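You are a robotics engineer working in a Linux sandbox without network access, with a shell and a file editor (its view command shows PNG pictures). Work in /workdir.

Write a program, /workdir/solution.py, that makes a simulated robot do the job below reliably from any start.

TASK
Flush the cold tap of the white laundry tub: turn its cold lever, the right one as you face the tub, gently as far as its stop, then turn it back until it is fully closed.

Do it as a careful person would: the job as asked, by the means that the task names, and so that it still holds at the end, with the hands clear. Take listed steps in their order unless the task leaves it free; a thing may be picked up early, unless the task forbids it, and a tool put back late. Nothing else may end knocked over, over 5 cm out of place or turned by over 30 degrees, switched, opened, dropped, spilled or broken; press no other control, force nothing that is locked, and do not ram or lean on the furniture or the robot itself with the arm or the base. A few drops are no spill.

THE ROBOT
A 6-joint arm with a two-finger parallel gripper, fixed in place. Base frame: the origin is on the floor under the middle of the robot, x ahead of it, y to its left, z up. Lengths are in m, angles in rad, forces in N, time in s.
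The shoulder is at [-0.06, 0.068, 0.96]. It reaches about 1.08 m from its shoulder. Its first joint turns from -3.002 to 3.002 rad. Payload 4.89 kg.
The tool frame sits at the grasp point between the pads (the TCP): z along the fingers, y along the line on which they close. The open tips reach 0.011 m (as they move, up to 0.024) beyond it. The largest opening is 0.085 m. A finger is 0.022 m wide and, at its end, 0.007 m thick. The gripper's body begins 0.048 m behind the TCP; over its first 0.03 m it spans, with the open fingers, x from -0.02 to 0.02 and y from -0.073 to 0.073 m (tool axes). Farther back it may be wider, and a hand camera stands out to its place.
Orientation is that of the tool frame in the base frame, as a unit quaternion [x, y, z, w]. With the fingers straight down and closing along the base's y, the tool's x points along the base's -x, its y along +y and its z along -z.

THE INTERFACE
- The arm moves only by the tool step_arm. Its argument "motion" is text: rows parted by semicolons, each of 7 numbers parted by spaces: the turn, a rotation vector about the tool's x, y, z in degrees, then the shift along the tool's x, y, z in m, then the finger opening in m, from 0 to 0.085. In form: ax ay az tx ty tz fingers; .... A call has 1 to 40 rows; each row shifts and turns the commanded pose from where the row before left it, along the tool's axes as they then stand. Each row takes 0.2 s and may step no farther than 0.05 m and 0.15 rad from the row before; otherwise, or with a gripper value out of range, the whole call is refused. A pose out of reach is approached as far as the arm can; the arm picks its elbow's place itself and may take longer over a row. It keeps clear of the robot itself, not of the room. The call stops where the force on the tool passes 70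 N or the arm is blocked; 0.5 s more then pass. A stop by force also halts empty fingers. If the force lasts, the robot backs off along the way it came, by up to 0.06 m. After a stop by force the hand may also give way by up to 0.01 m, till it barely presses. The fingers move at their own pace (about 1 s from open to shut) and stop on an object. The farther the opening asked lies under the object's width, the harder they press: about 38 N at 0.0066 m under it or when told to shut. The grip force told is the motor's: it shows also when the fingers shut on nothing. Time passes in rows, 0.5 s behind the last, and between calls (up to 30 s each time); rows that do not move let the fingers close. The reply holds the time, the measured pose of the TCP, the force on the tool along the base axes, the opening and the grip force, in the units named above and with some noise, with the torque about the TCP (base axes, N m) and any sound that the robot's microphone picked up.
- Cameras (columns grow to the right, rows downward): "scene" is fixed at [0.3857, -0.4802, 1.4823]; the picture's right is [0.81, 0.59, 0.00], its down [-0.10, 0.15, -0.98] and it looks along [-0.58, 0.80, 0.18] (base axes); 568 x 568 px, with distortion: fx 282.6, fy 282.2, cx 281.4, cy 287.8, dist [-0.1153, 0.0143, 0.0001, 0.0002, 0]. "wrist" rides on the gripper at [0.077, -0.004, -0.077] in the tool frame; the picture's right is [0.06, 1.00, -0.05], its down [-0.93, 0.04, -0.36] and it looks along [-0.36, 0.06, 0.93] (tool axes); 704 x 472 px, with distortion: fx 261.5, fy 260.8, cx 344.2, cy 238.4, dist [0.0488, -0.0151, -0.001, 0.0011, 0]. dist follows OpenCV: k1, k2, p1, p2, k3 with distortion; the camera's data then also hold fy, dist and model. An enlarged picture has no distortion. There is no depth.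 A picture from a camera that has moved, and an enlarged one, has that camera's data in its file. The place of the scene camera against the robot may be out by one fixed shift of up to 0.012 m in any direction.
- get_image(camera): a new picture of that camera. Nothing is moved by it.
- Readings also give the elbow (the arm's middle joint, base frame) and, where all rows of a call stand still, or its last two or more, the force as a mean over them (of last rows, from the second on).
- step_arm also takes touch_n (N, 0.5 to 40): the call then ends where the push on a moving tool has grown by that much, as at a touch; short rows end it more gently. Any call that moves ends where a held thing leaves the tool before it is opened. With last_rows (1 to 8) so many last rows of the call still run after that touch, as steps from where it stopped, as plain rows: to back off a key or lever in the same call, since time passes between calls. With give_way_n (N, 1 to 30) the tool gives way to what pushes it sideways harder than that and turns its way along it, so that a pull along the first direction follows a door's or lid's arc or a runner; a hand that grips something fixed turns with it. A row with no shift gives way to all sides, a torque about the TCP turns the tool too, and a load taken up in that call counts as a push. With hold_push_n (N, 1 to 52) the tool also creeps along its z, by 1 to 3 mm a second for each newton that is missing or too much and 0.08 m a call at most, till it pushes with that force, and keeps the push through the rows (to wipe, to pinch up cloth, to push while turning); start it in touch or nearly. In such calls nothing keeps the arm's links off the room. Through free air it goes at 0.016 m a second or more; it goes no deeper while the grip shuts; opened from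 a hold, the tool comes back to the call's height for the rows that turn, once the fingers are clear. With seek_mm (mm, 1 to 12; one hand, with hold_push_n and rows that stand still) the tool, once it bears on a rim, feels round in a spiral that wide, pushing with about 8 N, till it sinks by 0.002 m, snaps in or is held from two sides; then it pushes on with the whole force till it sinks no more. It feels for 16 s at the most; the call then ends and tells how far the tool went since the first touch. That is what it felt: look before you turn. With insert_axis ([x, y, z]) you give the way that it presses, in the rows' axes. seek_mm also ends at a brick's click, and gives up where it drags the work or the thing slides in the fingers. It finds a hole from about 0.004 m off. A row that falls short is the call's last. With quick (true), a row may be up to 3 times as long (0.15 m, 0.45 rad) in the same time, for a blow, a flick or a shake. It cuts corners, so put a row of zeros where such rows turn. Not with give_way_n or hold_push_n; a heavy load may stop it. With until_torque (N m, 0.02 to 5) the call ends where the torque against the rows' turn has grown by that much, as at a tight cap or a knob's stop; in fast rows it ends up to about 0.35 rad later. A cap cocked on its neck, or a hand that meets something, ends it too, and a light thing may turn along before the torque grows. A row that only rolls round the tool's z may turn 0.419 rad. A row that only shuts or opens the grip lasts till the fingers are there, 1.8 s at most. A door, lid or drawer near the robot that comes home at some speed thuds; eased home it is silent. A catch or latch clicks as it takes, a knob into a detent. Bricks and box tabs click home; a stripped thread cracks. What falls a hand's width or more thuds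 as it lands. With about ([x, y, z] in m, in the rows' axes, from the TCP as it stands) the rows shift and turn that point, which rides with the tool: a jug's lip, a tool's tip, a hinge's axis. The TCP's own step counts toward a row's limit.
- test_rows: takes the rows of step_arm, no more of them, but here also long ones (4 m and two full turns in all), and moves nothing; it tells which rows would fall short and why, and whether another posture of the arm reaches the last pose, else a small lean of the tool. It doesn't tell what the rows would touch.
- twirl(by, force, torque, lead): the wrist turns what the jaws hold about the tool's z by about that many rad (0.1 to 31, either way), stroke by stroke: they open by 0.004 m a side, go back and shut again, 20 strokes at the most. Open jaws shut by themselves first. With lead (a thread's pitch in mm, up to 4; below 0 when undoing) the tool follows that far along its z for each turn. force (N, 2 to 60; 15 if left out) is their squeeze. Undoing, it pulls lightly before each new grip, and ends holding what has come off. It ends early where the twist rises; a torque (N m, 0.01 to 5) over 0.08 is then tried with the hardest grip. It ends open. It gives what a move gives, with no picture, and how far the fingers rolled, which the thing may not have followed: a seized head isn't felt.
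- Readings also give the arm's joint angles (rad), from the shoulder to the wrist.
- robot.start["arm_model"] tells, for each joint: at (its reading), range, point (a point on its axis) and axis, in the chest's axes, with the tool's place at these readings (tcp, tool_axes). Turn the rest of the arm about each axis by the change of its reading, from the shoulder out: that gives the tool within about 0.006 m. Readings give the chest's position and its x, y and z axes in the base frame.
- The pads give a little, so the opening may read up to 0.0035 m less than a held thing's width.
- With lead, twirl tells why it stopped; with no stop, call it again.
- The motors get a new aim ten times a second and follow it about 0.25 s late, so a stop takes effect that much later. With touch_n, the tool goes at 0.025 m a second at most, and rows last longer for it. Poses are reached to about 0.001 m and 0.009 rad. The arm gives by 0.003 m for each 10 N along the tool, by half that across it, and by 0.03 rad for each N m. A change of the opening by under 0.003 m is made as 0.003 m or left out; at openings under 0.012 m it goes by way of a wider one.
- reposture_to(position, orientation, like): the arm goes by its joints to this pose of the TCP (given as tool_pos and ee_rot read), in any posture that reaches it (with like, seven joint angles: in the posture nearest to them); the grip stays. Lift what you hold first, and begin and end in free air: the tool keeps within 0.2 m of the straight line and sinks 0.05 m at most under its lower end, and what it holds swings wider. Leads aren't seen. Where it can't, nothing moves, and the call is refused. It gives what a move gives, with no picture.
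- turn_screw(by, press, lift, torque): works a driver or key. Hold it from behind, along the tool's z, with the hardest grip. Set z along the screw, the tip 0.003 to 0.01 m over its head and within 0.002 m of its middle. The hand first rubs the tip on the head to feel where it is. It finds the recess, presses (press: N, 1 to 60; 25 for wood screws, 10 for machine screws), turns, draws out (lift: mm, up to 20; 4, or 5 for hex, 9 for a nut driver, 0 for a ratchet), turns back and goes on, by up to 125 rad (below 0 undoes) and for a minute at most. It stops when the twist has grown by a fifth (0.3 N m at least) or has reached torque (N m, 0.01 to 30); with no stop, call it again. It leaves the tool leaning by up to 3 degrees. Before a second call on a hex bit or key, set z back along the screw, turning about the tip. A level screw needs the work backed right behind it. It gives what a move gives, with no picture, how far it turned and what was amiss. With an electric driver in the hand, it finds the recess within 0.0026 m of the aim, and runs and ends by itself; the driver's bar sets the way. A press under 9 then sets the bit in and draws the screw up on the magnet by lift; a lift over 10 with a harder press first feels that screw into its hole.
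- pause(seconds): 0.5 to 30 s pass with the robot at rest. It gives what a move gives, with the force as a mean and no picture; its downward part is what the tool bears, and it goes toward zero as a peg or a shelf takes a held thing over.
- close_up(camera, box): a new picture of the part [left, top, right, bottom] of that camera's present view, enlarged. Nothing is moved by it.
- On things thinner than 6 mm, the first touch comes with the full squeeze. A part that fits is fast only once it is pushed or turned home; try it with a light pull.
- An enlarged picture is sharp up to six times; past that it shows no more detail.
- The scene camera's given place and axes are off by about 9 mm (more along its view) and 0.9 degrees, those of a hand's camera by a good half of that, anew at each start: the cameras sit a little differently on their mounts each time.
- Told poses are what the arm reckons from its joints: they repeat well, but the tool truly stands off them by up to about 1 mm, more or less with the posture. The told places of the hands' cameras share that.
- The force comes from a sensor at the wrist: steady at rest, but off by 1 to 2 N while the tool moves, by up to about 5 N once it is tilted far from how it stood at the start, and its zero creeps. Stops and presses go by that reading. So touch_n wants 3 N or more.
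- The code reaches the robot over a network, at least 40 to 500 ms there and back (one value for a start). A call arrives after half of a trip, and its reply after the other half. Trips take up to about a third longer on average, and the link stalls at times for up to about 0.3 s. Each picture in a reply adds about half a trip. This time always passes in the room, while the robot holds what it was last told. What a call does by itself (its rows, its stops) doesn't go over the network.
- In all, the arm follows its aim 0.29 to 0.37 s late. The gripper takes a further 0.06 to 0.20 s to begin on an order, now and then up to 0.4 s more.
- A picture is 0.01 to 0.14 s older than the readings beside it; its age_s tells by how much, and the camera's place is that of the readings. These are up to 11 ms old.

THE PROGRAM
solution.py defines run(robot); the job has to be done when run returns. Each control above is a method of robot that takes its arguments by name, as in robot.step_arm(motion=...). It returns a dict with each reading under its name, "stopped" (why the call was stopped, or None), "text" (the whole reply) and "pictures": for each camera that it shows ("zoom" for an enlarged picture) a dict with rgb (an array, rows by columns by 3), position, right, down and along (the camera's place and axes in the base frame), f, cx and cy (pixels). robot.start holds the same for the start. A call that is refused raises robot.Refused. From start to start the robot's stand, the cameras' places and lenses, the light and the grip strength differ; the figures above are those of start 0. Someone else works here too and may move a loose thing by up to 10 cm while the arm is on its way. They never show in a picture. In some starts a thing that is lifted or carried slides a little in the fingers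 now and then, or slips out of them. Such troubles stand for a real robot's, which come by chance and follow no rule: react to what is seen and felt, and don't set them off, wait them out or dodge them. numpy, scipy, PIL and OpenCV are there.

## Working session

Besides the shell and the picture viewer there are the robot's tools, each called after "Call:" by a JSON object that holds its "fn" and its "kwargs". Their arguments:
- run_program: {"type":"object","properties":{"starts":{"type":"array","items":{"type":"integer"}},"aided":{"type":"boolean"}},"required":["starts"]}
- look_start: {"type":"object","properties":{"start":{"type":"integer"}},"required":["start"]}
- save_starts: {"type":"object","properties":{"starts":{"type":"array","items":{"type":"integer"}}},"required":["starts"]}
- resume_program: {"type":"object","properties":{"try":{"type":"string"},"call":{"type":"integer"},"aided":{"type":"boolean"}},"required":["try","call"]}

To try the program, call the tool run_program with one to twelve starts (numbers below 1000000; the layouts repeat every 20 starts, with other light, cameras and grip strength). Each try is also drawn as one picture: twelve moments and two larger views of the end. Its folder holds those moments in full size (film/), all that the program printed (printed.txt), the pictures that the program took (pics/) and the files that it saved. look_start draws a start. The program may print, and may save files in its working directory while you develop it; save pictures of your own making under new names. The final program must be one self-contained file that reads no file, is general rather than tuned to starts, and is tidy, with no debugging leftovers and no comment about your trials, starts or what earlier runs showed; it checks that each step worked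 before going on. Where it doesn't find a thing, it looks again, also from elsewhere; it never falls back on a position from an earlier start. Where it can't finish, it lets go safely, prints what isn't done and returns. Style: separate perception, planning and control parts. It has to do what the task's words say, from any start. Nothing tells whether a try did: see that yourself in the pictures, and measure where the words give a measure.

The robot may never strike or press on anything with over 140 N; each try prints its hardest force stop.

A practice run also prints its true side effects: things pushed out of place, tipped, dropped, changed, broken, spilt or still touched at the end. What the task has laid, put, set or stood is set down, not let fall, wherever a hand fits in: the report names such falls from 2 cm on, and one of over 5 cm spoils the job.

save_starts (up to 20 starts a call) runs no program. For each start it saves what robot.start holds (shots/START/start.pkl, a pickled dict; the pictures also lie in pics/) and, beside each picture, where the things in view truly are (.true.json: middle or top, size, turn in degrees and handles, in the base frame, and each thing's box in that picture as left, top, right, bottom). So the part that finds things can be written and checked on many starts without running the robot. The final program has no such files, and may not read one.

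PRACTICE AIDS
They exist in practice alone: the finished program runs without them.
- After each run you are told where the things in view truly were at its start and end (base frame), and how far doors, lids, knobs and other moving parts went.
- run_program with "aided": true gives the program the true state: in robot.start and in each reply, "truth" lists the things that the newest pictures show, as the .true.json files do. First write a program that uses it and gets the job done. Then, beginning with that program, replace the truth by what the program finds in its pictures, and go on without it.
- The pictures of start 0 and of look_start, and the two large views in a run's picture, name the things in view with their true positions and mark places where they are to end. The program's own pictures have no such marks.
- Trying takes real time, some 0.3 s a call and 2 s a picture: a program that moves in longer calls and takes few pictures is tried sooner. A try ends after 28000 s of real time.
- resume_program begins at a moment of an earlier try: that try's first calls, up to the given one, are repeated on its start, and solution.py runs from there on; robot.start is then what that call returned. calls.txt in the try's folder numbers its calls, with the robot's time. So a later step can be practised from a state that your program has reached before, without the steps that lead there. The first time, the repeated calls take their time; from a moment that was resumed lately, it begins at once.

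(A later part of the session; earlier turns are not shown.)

View /workdir/m_scene.png

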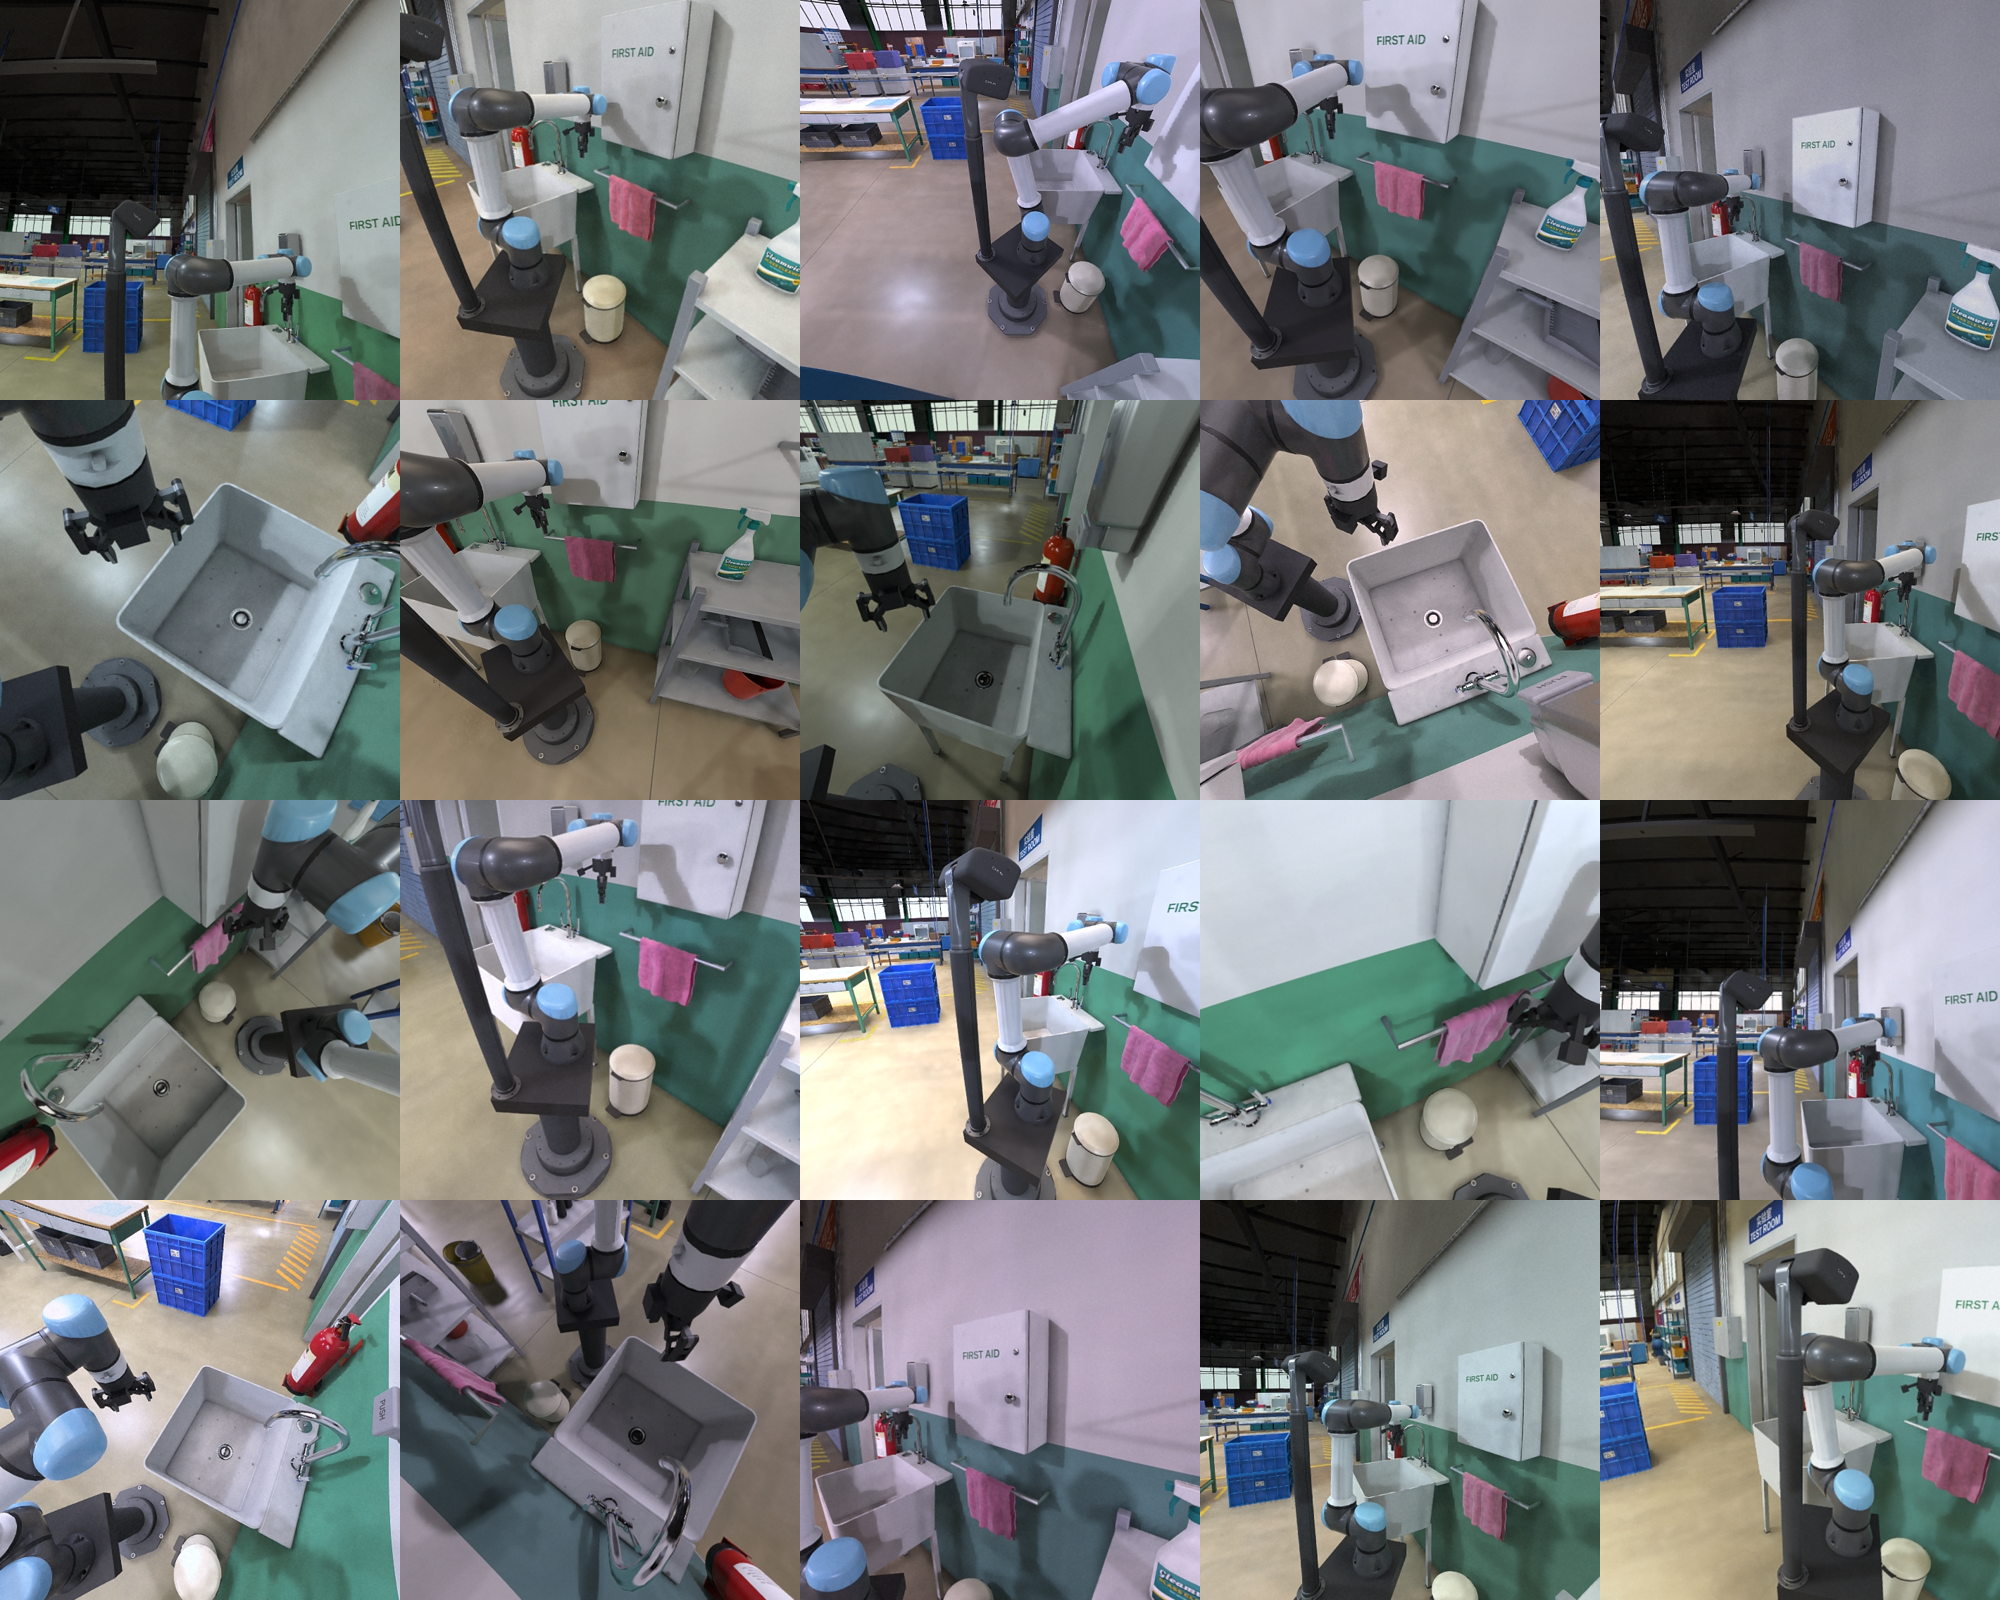

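View /workdir/m_wrist.png

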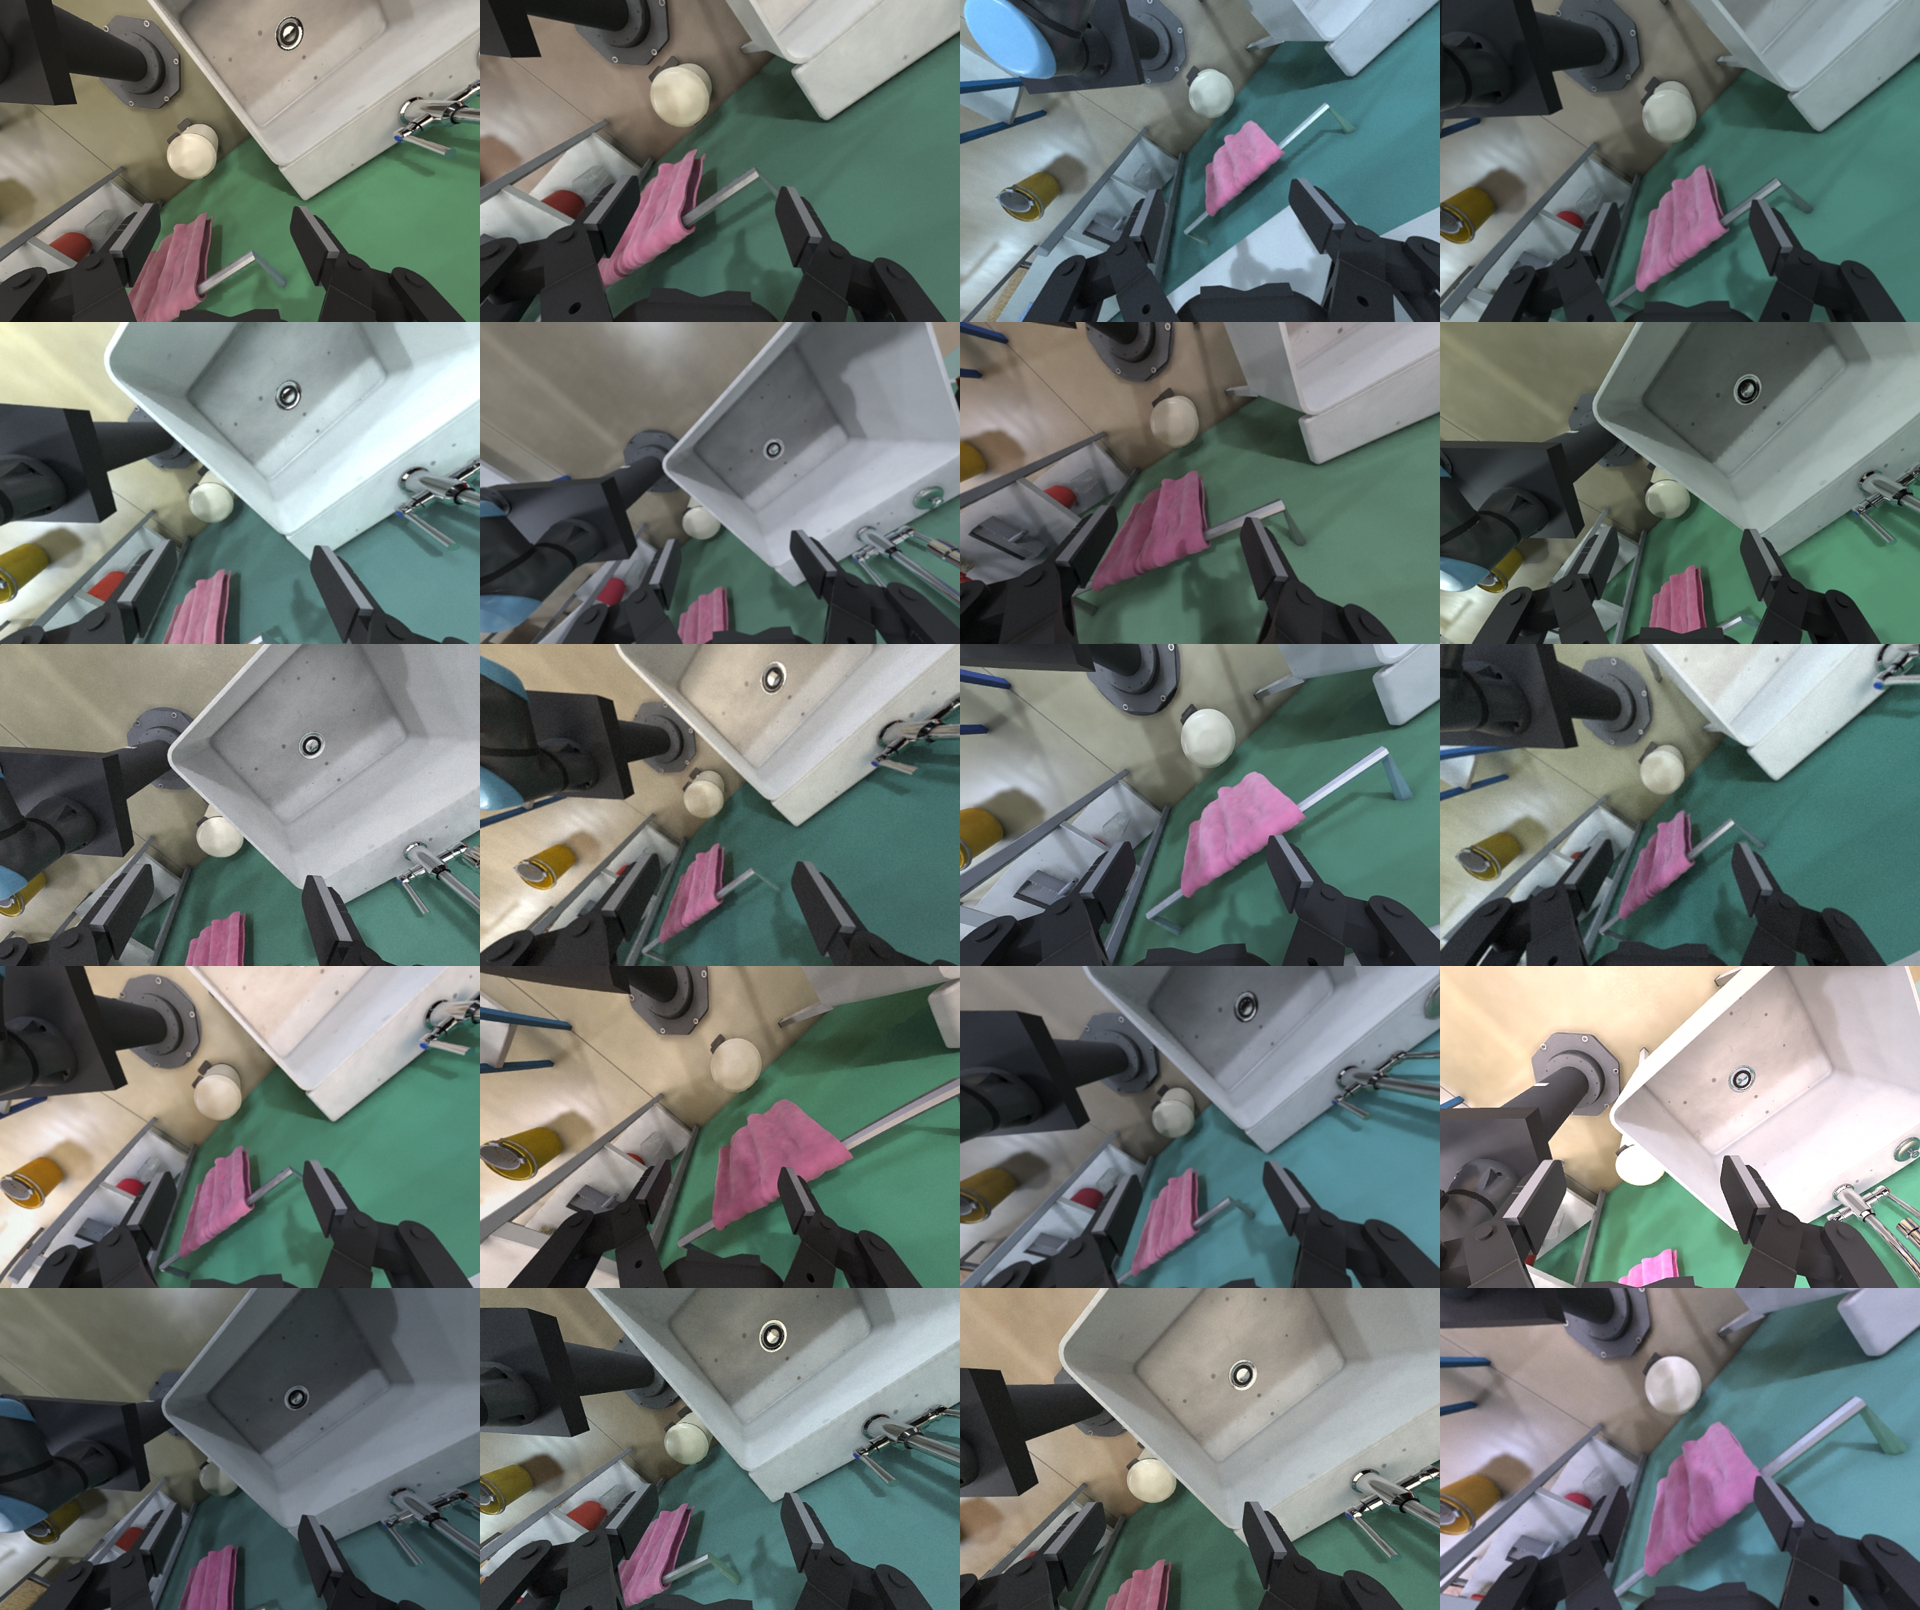

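```bash
cd /workdir; cat > common.py <<'E'
import numpy as np, pickle
from scipy.spatial.transform import Rotation as Rot
UP=np.array([0,0,1.])
def unit(v):
    v=np.asarray(v,float); return v/np.linalg.norm(v)
def frame(z,xhint):
    z=unit(z); x=unit(xhint-np.dot(xhint,z)*z); return np.column_stack([x,np.cross(z,x),z])
class Arm:
    def __init__(s,robot):
        s.r=robot; s.last=robot.start; s.op=min(0.085,robot.start['opening'])
        p,R=s.pose(); c=robot.start['pictures']['wrist']
        s.cp=R.T@(c['position']-p); s.cR=R.T@np.column_stack([c['right'],c['down'],c['along']])
    def pose(s):
        return np.array(s.last['tool_pos']),Rot.from_quat(s.last['ee_rot']).as_matrix()
    def rows(s,poses,op):
        p,R=s.pose(); out=[]
        for q,Q in poses:
            out.append(' '.join('%.5f'%v for v in [*np.degrees(Rot.from_matrix(R.T@Q).as_rotvec()),*(R.T@(q-p)),op])); p,R=q,Q
        return ';'.join(out)
    def line(s,q,Q,step=0.035,turn=0.12):
        p,R=s.pose(); rv=Rot.from_matrix(R.T@Q).as_rotvec()
        n=int(max(1,np.ceil(np.linalg.norm(q-p)/step),np.ceil(np.linalg.norm(rv)/turn)))
        return [(p+(q-p)*i/n,R@Rot.from_rotvec(rv*i/n).as_matrix()) for i in range(1,n+1)]
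    def go(s,q,Q,op=None,step=0.035,turn=0.12,**k):
        if op is not None: s.op=op
        s.last=s.r.step_arm(motion=s.rows(s.line(np.array(q,float),Q,step,turn),s.op),**k)
        p,R=s.pose()
        print('go err %.4f %.2f'%(np.linalg.norm(p-q),np.degrees(Rot.from_matrix(R.T@Q).magnitude())),s.last['stopped'],s.last['force'],s.last['joint angles'],list(s.last['pictures']))
        return s.last
    def campose(s,c,target):
        a=unit(target-c); r=unit(np.cross(a,UP)); d=np.cross(a,r)
        Q=np.column_stack([r,d,a])@s.cR.T
        Q=Rot.from_matrix(Q).as_matrix()
        return c-Q@s.cp,Q
def project(c,P):
    import cv2
    R=np.array([c['right'],c['down'],c['along']]); X=(np.atleast_2d(P)-c['position'])@R.T
    K=np.array([[c['f'],0,c['cx']],[0,c.get('fy',c['f']),c['cy']],[0,0,1]])
    return cv2.projectPoints(X,np.zeros(3),np.zeros(3),K,np.array(c.get('dist',np.zeros(5)),float))[0].reshape(-1,2)
def ray(c,uv):
    import cv2
    K=np.array([[c['f'],0,c['cx']],[0,c.get('fy',c['f']),c['cy']],[0,0,1]])
    x=cv2.undistortPoints(np.array(uv,float).reshape(-1,1,2),K,np.array(c.get('dist',np.zeros(5)),float)).reshape(-1,2)
    d=np.c_[x,np.ones(len(x))]@np.array([c['right'],c['down'],c['along']])
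    return d/np.linalg.norm(d,axis=1,keepdims=True)
E
cat common.py > solution.py; cat >> solution.py <<'E'
def run(robot):
    A=Arm(robot)
    T=robot.start['truth']
    T=T['things'] if isinstance(T,dict) else T
    t=[x for x in T if x['name']=='cold tap'][0]
    print(t)
    P=np.array(t['pivot']); u=unit(t['axis']); f=np.cross(u,UP)
    out=[]
    for cu,cf,cz in [(0.25,0.30,0.30),(0.03,0.30,0.10),(0.15,0.17,0.12),(0.28,0.12,0.12)]:
        tgt=P+0.02*u+0.03*UP
        q,Q=A.campose(P+cu*u+cf*f+cz*UP,tgt)
        r=A.go(q,Q)
        print(r['text'])
        w=robot.get_image(camera='wrist')['pictures']['wrist']
        x,y=project(w,tgt)[0]; h=0.1*w['f']/np.linalg.norm(tgt-w['position'])
        z=robot.close_up(camera='wrist',box=[int(x-h),int(y-h),int(x+h),int(y+h)])
        print(z['text'],{k:(v if k!='rgb' else v.shape) for k,v in z['pictures']['zoom'].items()})
        out.append((w,z['pictures']['zoom']))
    pickle.dump((t,out),open('views.pkl','wb'))
E
```

```text
(no output)
```

Call:
{"fn": "run_program", "kwargs": {"starts": [0], "aided": true}}

```text
start 0: the program ran to its end; ended at 11 s after 12 calls; force stops 0; side effects: none; picture: runs/002_start0/film.png
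truly, at the start (base frame, m): cold tap middle [0.172, 0.832, 0.933], turned to -0.0 degrees (shut 0.0, open 85.0); tap spout middle [0.072, 0.827, 1.133], turned to 0.0 degrees (shut 0.0, open 60.0)
truly, at the end (base frame, m): cold tap middle [0.172, 0.832, 0.933], turned to -0.0 degrees (shut 0.0, open 85.0); tap spout middle [0.072, 0.827, 1.133], turned to 0.0 degrees (shut 0.0, open 60.0); hot tap middle [0.087, 0.926, 0.933], turned to 0.0 degrees (shut 0.0, open 85.0); soap dispenser push pad middle [0.099, 0.852, 1.315], slid to -0.0 (shut 0.0, open 0.012); plug middle [0.015, 0.995, 0.876], turned -8.0 degrees; hand towel middle [0.546, 0.369, 0.895], its own corners [[0.637, 0.274, 0.767], [0.47, 0.471, 0.77], [0.462, 0.459, 0.775], [0.625, 0.272, 0.778]], 8% lying open
truly, parts that move: cold tap turns from 0 (shut) to 85 (open) degrees: -0 at the start, -0 to -0 on the way, -0 at the end; tap spout turns from 0 (shut) to 60 (open) degrees: 0 at the start, 0 to 0 on the way, 0 at the end; hot tap turns from 0 (shut) to 85 (open) degrees: 0 at the start, 0 to 0 on the way, 0 at the end; soap dispenser push pad slides from 0 (shut) to 12 (open) mm: -0 at the start, -0 to -0 on the way, -0 at the end
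ut of reach, approached as far as the arm can: row 1 (row 1: joint 6 at its end (1 is at the shoulder); short by 0.023 m and 0.07 rad)
joints allow a turn about the tool's z of: [0.0, -6.109]
chest position: [-0.0, -0.0, 0.96]
chest axes: [[1.0, 0.0, 0.0], [0.0, 1.0, 0.0], [0.0, 0.0, 1.0]]
4.12 times; it has an f, cx and cy of its own {'position': array([0.0989, 0.4697, 1.2066]), 'right': array([ 0.9843, -0.1725,  0.0397]), 'down': array([-0.0698, -0.5843, -0.8085]), 'along': array([ 0.1626,  0.793 , -0.5871]), 'f': 1077.3, 'cx': 361.2, 'cy': 248.4, 'age_s': 0.019, 'rgb': (474, 704, 3)}
go err 0.1825 11.27 None [-0.1, -0.8, -0.5] [1.07, 0.215, 0.0, 2.426, 3.979, 1.211, 3.058] []
clock: 7.9
tool_pos: [0.1191, 0.5635, 1.0762]
ee_rot: [0.587, 0.513, 0.471, -0.412]
force: [-0.1, -0.8, -0.5]
torque: [0.08, -0.02, 0.04]
opening: 0.0851
grip_force: 0.0
joint angles: [1.07, 0.215, 0.0, 2.426, 3.979, 1.211, 3.058]
elbow: [0.097, 0.0831, 1.3751]
out of reach, approached as far as the arm can: row 2 (row 2: joint 6 at its end (1 is at the shoulder); short by 0.012 m and 0.035 rad)
joints allow a turn about the tool's z of: [0.0, -6.109]
chest position: [-0.0, -0.0, 0.96]
chest axes: [[1.0, 0.0, 0.0], [0.0, 1.0, 0.0], [0.0, 0.0, 1.0]]
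3.62 times; it has an f, cx and cy of its own {'position': array([0.1068, 0.5061, 1.1665]), 'right': array([ 0.9844, -0.1643,  0.063 ]), 'down': array([-0.0389, -0.5524, -0.8327]), 'along': array([ 0.1716,  0.8172, -0.5501]), 'f': 945.5, 'cx': 367.3, 'cy': 232.5, 'age_s': 0.034, 'rgb': (474, 704, 3)}
go err 0.0695 13.20 None [0.1, -0.2, -1.3] [0.812, 0.639, 0.0, 2.201, 4.283, 0.646, 3.065] []
clock: 10.2
tool_pos: [0.1855, 0.6077, 1.0077]
ee_rot: [0.48, 0.555, 0.432, -0.525]
force: [0.1, -0.2, -1.3]
torque: [0.15, 0.0, 0.03]
opening: 0.0851
grip_force: 0.3
joint angles: [0.812, 0.639, 0.0, 2.201, 4.283, 0.646, 3.065]
elbow: [0.2288, 0.1889, 1.301]
out of reach, approached as far as the arm can: row 4 (row 4: joint 6 at its end (1 is at the shoulder); short by 0.035 m and 0.122 rad)
joints allow a turn about the tool's z of: [0.0, -6.109]
chest position: [0.0001, -0.0, 0.96]
chest axes: [[1.0, -0.0001, 0.0], [0.0001, 1.0, 0.0], [0.0, 0.0, 1.0]]
3.00 times; it has an f, cx and cy of its own {'position': array([0.1946, 0.5375, 1.0893]), 'right': array([0.9915, 0.1259, 0.033 ]), 'down': array([ 0.0836, -0.4217, -0.9029]), 'along': array([-0.0998,  0.8979, -0.4287]), 'f': 785.1, 'cx': 334.9, 'cy': 225.7, 'age_s': 0.023, 'rgb': (474, 704, 3)}
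```

```bash
cd /workdir; ls runs/002_start0 runs/002_start0/pics; head -40 runs/002_start0/printed.txt
```

```text
runs/002_start0:
calls.txt
film
film.png
pics
printed.txt
solution.py
views.pkl

runs/002_start0/pics:
000_scene.json
000_scene.png
000_wrist.json
000_wrist.png
002_wrist.json
002_wrist.png
003_zoom.json
003_zoom.png
006_wrist.json
006_wrist.png
007_zoom.json
007_zoom.png
009_wrist.json
009_wrist.png
010_zoom.json
010_zoom.png
012_wrist.json
012_wrist.png
013_zoom.json
013_zoom.png
{'name': 'cold tap', 'centre': [0.172, 0.832, 0.933], 'handles': [[0.178, 0.826, 0.978]], 'moves': 'turns', 'axis': [0.67, -0.74, 0.0], 'pivot': [0.157, 0.849, 0.913], 'now': -0.0, 'shut_open': [0.0, 85.0]}
go err 0.0020 1.95 None [-0.3, -0.5, -0.5] [1.0, -0.082, 0.0, 2.503, 3.697, 1.133, 3.06] []
clock: 4.3
tool_pos: [0.1107, 0.5166, 1.1209]
ee_rot: [0.605, 0.515, 0.444, -0.414]
force: [-0.3, -0.5, -0.5]
torque: [0.08, -0.04, 0.0]
opening: 0.0851
grip_force: 0.1
joint angles: [1.0, -0.082, 0.0, 2.503, 3.697, 1.133, 3.06]
elbow: [0.035, -0.0259, 1.3839]
joints allow a turn about the tool's z of: [0.0, -6.109]
chest position: [-0.0, -0.0001, 0.96]
chest axes: [[1.0, 0.0, 0.0], [0.0, 1.0, 0.0001], [0.0, -0.0001, 1.0]]
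4.19 times; it has an f, cx and cy of its own {'position': array([0.1039, 0.4634, 1.2142]), 'right': array([ 0.9876, -0.1554,  0.0212]), 'down': array([-0.0753, -0.5881, -0.8052]), 'along': array([ 0.1377,  0.7937, -0.5926]), 'f': 1095.6, 'cx': 348.7, 'cy': 248.6, 'age_s': 0.04, 'rgb': (474, 704, 3)}
go err 0.2511 41.94 None [0.4, -0.5, -0.6] [1.037, -0.033, 0.0, 2.496, 3.751, 1.189, 3.06] []
clock: 6.0
tool_pos: [0.1088, 0.5237, 1.1134]
ee_rot: [0.604, 0.513, 0.455, -0.406]
force: [0.4, -0.5, -0.6]
torque: [0.07, -0.02, 0.1]
opening: 0.0851
grip_force: 0.1
joint angles: [1.037, -0.033, 0.0, 2.496, 3.751, 1.189, 3.06]
elbow: [0.047, -0.009, 1.3849]
out of reach, approached as far as the arm can: row 1 (row 1: joint 6 at its end (1 is at the shoulder); short by 0.023 m and 0.07 rad)
joints allow a turn about the tool's z of: [0.0, -6.109]
chest position: [-0.0, -0.0, 0.96]
chest axes: [[1.0, 0.0, 0.0], [0.0, 1.0, 0.0], [0.0, 0.0, 1.0]]
4.12 times; it has an f, cx and cy of its own {'position': array([0.0989, 0.4697, 1.2066]), 'right': array([ 0.9843, -0.1725,  0.0397]), 'down': array([-0.0698, -0.5843, -0.8085]), 'along': array([ 0.1626,  0.793 , -0.5871]), 'f': 1077.3, 'cx': 361.2, 'cy': 248.4, 'age_s': 0.019, 'rgb': (474, 704, 3)}
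go err 0.1825 11.27 None [-0.1, -0.8, -0.5] [1.07, 0.215, 0.0, 2.426, 3.979, 1.211, 3.058] []
clock: 7.9
tool_pos: [0.1191, 0.5635, 1.0762]
ee_rot: [0.587, 0.513, 0.471, -0.412]
force: [-0.1, -0.8, -0.5]
torque: [0.08, -0.02, 0.04]
opening: 0.0851
grip_force: 0.0
joint angles: [1.07, 0.215, 0.0, 2.426, 3.979, 1.211, 3.058]
elbow: [0.097, 0.0831, 1.3751]
```

View /workdir/runs/002_start0/film.png

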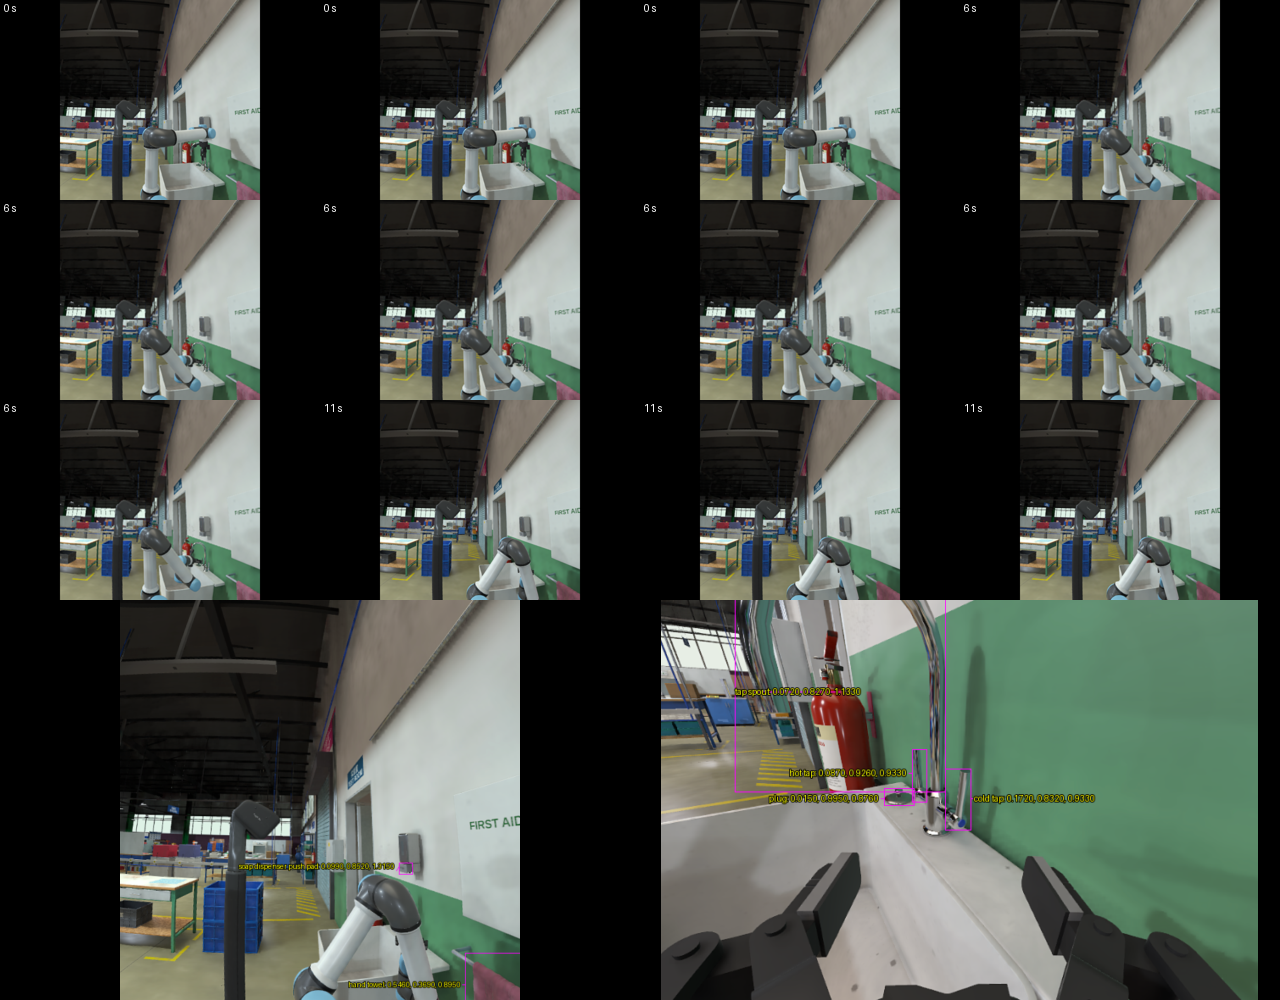

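```bash
cd /workdir; cat > mont.py <<'E'
import sys
from PIL import Image
out,cols,sc=sys.argv[1],int(sys.argv[2]),float(sys.argv[3]); ims=[Image.open(f).convert('RGB') for f in sys.argv[4:]]
ims=[i.resize((int(i.width*sc),int(i.height*sc)),Image.LANCZOS) for i in ims]
w=max(i.width for i in ims);h=max(i.height for i in ims)
M=Image.new('RGB',(w*cols,h*-(-len(ims)//cols)))
for k,i in enumerate(ims): M.paste(i,(k%cols*w,k//cols*h))
M.save(out)
E
python mont.py m.png 2 1 runs/002_start0/pics/{002_wrist,003_zoom,012_wrist,013_zoom}.png
```

```text
(no output)
```

View /workdir/m.png

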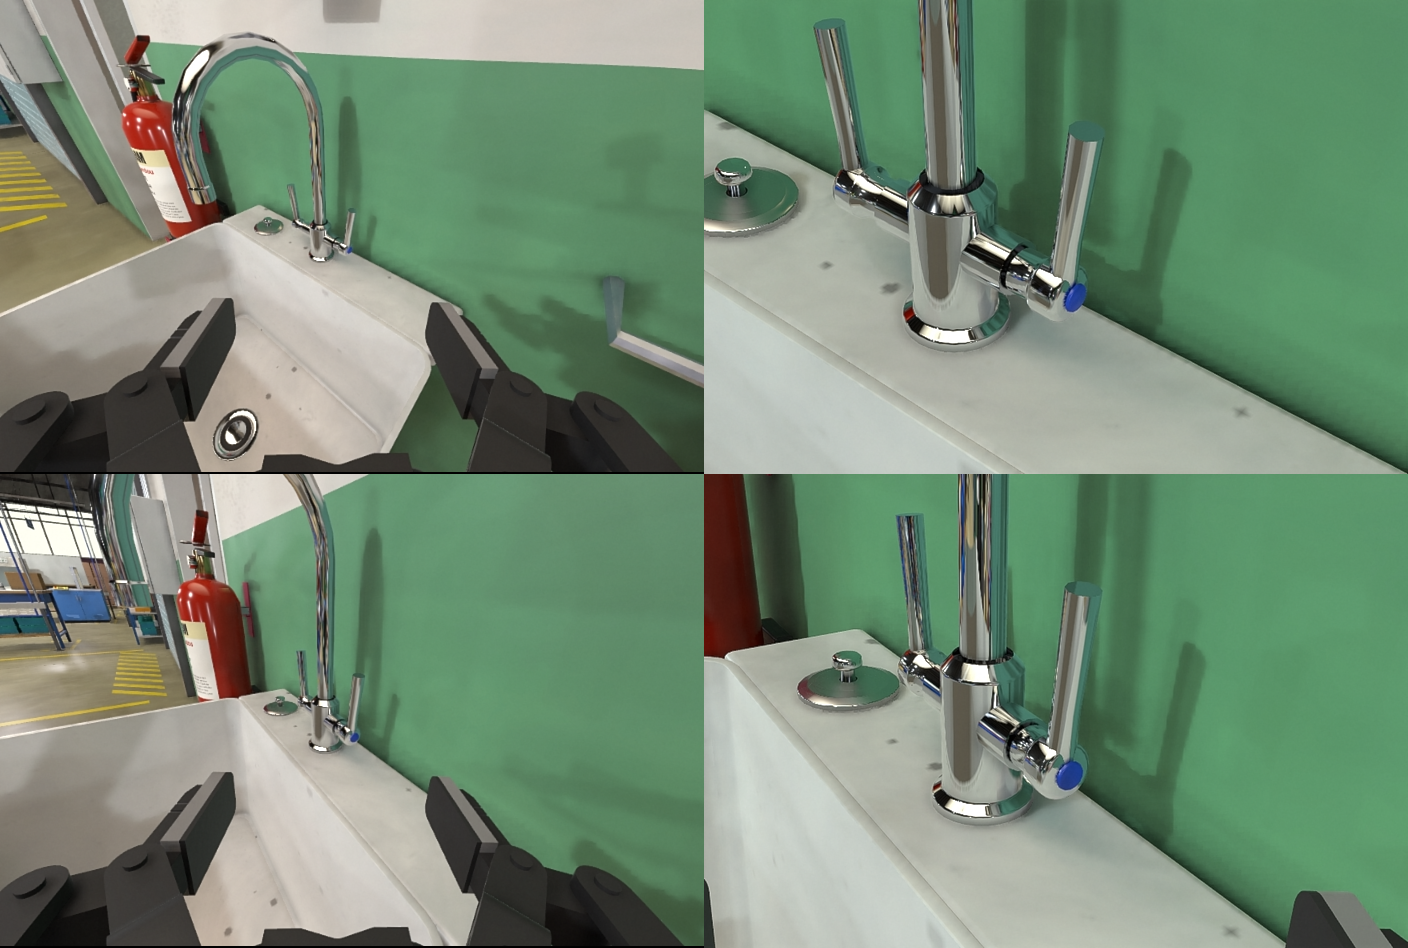

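```bash
cd /workdir; cat > meas.py <<'E'
from common import *
np.set_printoptions(precision=4,suppress=True)
t,V=pickle.load(open('runs/002_start0/views.pkl','rb'))
P=np.array(t['pivot']); u=unit(t['axis']); f=np.cross(u,UP); B=np.array([u,f,UP])
def tri(obs):
    A=np.zeros((3,3));b=np.zeros(3);L=[]
    for c,uv in obs:
        d=ray(c,uv)[0];M=np.eye(3)-np.outer(d,d);A+=M;b+=M@c['position'];L.append((M,c['position']))
    X=np.linalg.solve(A,b);return B@(X-P),round(max(np.linalg.norm(M@(X-o)) for M,o in L),4)
def pl(c,uv,k,v):
    d=B@ray(c,uv)[0];o=B@(c['position']-P);return o+d*(v-o[k])/d[k]
w0,z0=V[0];w3,z3=V[3]
for n,a,b in [('cap',(1075,297),(1070,775)),('top',(1086,131),(1083,588)),('hot top',(829,24),(909,515)),('plug',(732,165),(847,657))]:
    a=(a[0]-704,a[1]);b=(b[0]-704,b[1]-474)
    print(n,tri([(z0,a),(z3,b)]),pl(z0,a,1,0),pl(z3,b,1,0))
print('far back corner',tri([(w0,(260,205)),(z3,(862-704,630-474))]))
for zz in (-0.04,-0.045,-0.05):
  print(zz)
  for n,c,p in [('back edge',z0,(1400-704,470)),('back edge',z0,(0,110)),('back edge',z3,(1290-704,920-474)),('back edge',z3,(1100-704,790-474)),('front of deck',z0,(1020-704,470)),('right back corner',w0,(463,312)),('right front of deck',w0,(432,362)),('left rim',w0,(0,312))]:
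    print('  ',n,pl(c,p,2,zz))
d=pickle.load(open('shots/0/start.pkl','rb'))['pictures']['wrist']
print('rail corner',tri([(w0,(614,338)),(d,(371,374))]),'rail wall',tri([(w0,(612,281)),(d,(416,415))]))
print('right back corner',tri([(w0,(463,312)),(d,(447,294))]))
print('drain',tri([(w0,(235,433)),(d,(424,48))]))
for p in [(200,200),(182,110),(240,42),(312,100)]: print('spout',pl(w0,p,0,-0.041))
print('rod dia',36/z3['f']*np.dot(P+0.03*u+0.08*UP-z3['position'],z3['along']),29/z3['f']*np.dot(P+0.03*u+0.015*UP-z3['position'],z3['along']))
print('soap',pl(w0,(322,22),1,-0.05),pl(w0,(380,22),1,-0.05))
print('paint',pl(w0,(400,56),1,-0.05),pl(w0,(700,70),1,-0.05))
import json
for s in range(20):
    T={t['name']:t for c in ('scene','wrist') for t in json.load(open(f'shots/{s}/pics/000_{c}.true.json'))['things']}
    t=T['cold tap'];P=np.array(t['pivot']); u=unit(t['axis']); f=np.cross(u,UP); B=np.array([u,f,UP])
    d=pickle.load(open(f'shots/{s}/start.pkl','rb'))
    print(s,'base',B@(np.array([0.06,0,0.96])-P),'tcp',B@(d['tool_pos']-P),'handle',B@(t['handles'][0]-P),[B@(T[k].get('pivot',T[k]['centre'])-P) for k in T if k[:4] in('firs','soap')], d['joint angles'])
E
python meas.py
```

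```text
cap (array([0.0316, 0.0017, 0.0051]), np.float64(0.0003)) [0.0302 0.     0.003 ] [0.0298 0.     0.0038]
top (array([0.0337, 0.0021, 0.0881]), np.float64(0.0)) [0.0321 0.     0.0866] [0.0311 0.     0.0871]
hot top (array([-0.1146,  0.0006,  0.0865]), np.float64(0.0001)) [-0.1151  0.      0.0862] [-0.116  0.     0.086]
plug (array([-0.2047,  0.0052, -0.0237]), np.float64(0.0003)) [-0.2124  0.     -0.0289] [-0.219   0.     -0.0301]
far back corner (array([-0.3124, -0.0498, -0.0502]), np.float64(0.0003))
-0.04
   back edge [ 0.1721 -0.0404 -0.04  ]
   back edge [-0.2932 -0.0393 -0.04  ]
   back edge [ 0.1124 -0.0535 -0.04  ]
   back edge [-0.0074 -0.0502 -0.04  ]
   front of deck [ 0.051   0.0612 -0.04  ]
   right back corner [ 0.2334 -0.0358 -0.04  ]
   right front of deck [ 0.2294  0.0742 -0.04  ]
   left rim [-0.3108  0.4149 -0.04  ]
-0.045
   back edge [ 0.1709 -0.0453 -0.045 ]
   back edge [-0.3012 -0.0442 -0.045 ]
   back edge [ 0.1091 -0.059  -0.045 ]
   back edge [-0.0135 -0.0556 -0.045 ]
   front of deck [ 0.0481  0.0577 -0.045 ]
   right back corner [ 0.2331 -0.0407 -0.045 ]
   right front of deck [ 0.2291  0.0709 -0.045 ]
   left rim [-0.319   0.4166 -0.045 ]
-0.05
   back edge [ 0.1698 -0.0503 -0.05  ]
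   back edge [-0.3091 -0.0491 -0.05  ]
   back edge [ 0.1058 -0.0644 -0.05  ]
   back edge [-0.0195 -0.0609 -0.05  ]
   front of deck [ 0.0452  0.0543 -0.05  ]
   right back corner [ 0.2329 -0.0456 -0.05  ]
   right front of deck [ 0.2288  0.0676 -0.05  ]
   left rim [-0.3273  0.4183 -0.05  ]
rail corner (array([0.3318, 0.0871, 0.1338]), np.float64(0.0008)) rail wall (array([0.3304, 0.0155, 0.1346]), np.float64(0.0006))
right back corner (array([ 0.2359,  0.0012, -0.0016]), np.float64(0.0008))
drain (array([ 0.006 ,  0.2736, -0.2471]), np.float64(0.0023))
spout [-0.041   0.1913  0.1559]
spout [-0.041   0.1794  0.2461]
spout [-0.041   0.104   0.2984]
spout [-0.041   0.0063  0.2375]
rod dia 0.01388250447265764 0.012212423597242457
soap [-0.0706 -0.05    0.3219] [ 0.0237 -0.05    0.3206]
paint [ 0.0565 -0.05    0.289 ] [ 0.3069 -0.05    0.2878]
0 base [0.5643 0.6417 0.047 ] tcp [0.2773 0.2066 0.2369] handle [ 0.0311 -0.0001  0.065 ] [] [1.059, 0.028, 0.0, 1.525, 1.553, 1.571, 1.059]
1 base [0.6145 0.5599 0.047 ] tcp [0.3625 0.1069 0.2029] handle [ 0.0311 -0.0005  0.065 ] [array([0.4797, 0.0956, 0.519 ])] [1.059, 0.023, 0.0, 1.618, 1.641, 1.569, 1.063]
2 base [0.6429 0.5639 0.04  ] tcp [0.5058 0.2285 0.3859] handle [ 0.0318 -0.      0.065 ] [array([0.4803, 0.0965, 0.52  ])] [0.815, -0.271, 0.0, 1.37, 1.103, 1.569, 0.815]
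3 base [0.6518 0.5935 0.048 ] tcp [0.395  0.2189 0.2814] handle [ 0.0311 -0.0005  0.065 ] [array([0.4804, 0.0977, 0.52  ])] [1.115, -0.127, 0.0, 1.56, 1.433, 1.571, 1.115]
4 base [0.5971 0.5758 0.046 ] tcp [0.1784 0.2688 0.2069] handle [ 0.0311 -0.0001  0.064 ] [] [1.504, 0.024, 0.0, 1.604, 1.628, 1.571, 1.504]
5 base [0.6305 0.5658 0.056 ] tcp [0.121  0.4434 0.2432] handle [ 0.0312 -0.0005  0.065 ] [] [1.756, 0.033, 0.0, 1.527, 1.564, 1.569, 1.756]
6 base [0.5743 0.6045 0.053 ] tcp [0.4356 0.1614 0.1976] handle [ 0.0306 -0.0001  0.065 ] [array([0.4802, 0.0959, 0.52  ])] [0.675, -0.108, 0.0, 1.77, 1.662, 1.571, 0.675]
7 base [0.6193 0.591  0.046 ] tcp [0.1665 0.3829 0.2288] handle [ 0.0306 -0.0001  0.064 ] [array([-0.041 ,  0.0416,  0.401 ])] [1.766, -0.028, 0.0, 1.6, 1.571, 1.571, 1.766]
8 base [0.586  0.6144 0.051 ] tcp [0.1261 0.4297 0.2797] handle [ 0.0304 -0.0001  0.065 ] [array([-0.0412,  0.0409,  0.402 ])] [1.723, -0.03, 0.0, 1.482, 1.454, 1.573, 1.726]
9 base [0.5706 0.566  0.04  ] tcp [0.2514 0.2172 0.3009] handle [0.0305 0.0007 0.065 ] [] [1.332, -0.072, 0.0, 1.44, 1.37, 1.571, 1.332]
10 base [0.6499 0.6026 0.058 ] tcp [0.5556 0.1763 0.2625] handle [ 0.0311 -0.0006  0.065 ] [array([0.4801, 0.0948, 0.52  ])] [0.628, -0.18, 0.0, 1.677, 1.499, 1.571, 0.628]
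11 base [0.557  0.5825 0.056 ] tcp [0.3641 0.1701 0.2838] handle [0.0312 0.     0.065 ] [array([0.4801, 0.0989, 0.52  ])] [1.016, -0.126, 0.0, 1.573, 1.447, 1.571, 1.016]
12 base [0.5973 0.5809 0.05  ] tcp [0.3125 0.2181 0.2869] handle [0.0311 0.0003 0.065 ] [array([0.4802, 0.0948, 0.52  ])] [1.121, -0.11, 0.0, 1.536, 1.426, 1.571, 1.124]
13 base [0.6118 0.6399 0.048 ] tcp [0.5709 0.187  0.2081] handle [0.0311 0.0001 0.065 ] [array([0.4801, 0.0982, 0.519 ])] [0.627, -0.134, 0.0, 1.756, 1.621, 1.571, 0.627]
14 base [0.6171 0.5763 0.053 ] tcp [0.2339 0.2594 0.2816] handle [0.0312 0.0008 0.065 ] [array([-0.0406,  0.0416,  0.402 ])] [1.328, -0.024, 0.0, 1.478, 1.454, 1.571, 1.328]
15 base [0.6109 0.5976 0.044 ] tcp [0.1036 0.5599 0.2428] handle [ 0.0311 -0.0001  0.065 ] [] [1.965, -0.002, 0.0, 1.532, 1.529, 1.571, 1.967]
16 base [0.5544 0.6045 0.046 ] tcp [0.1156 0.384  0.2346] handle [ 0.0318 -0.      0.065 ] [] [1.635, -0.047, 0.0, 1.602, 1.557, 1.571, 1.635]
17 base [0.5966 0.5769 0.05  ] tcp [0.1809 0.2054 0.2181] handle [0.0312 0.0008 0.065 ] [] [1.321, 0.117, 0.0, 1.485, 1.602, 1.571, 1.321]
18 base [0.6129 0.6099 0.05  ] tcp [0.1549 0.3211 0.2065] handle [ 0.0311 -0.0006  0.065 ] [array([-0.0406,  0.0416,  0.402 ])] [1.48, 0.079, 0.0, 1.557, 1.637, 1.571, 1.48]
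19 base [0.5646 0.5891 0.041 ] tcp [0.5019 0.1568 0.2008] handle [0.0311 0.0007 0.065 ] [array([0.4803, 0.0979, 0.519 ])] [0.639, -0.18, 0.0, 1.792, 1.614, 1.571, 0.639]
```

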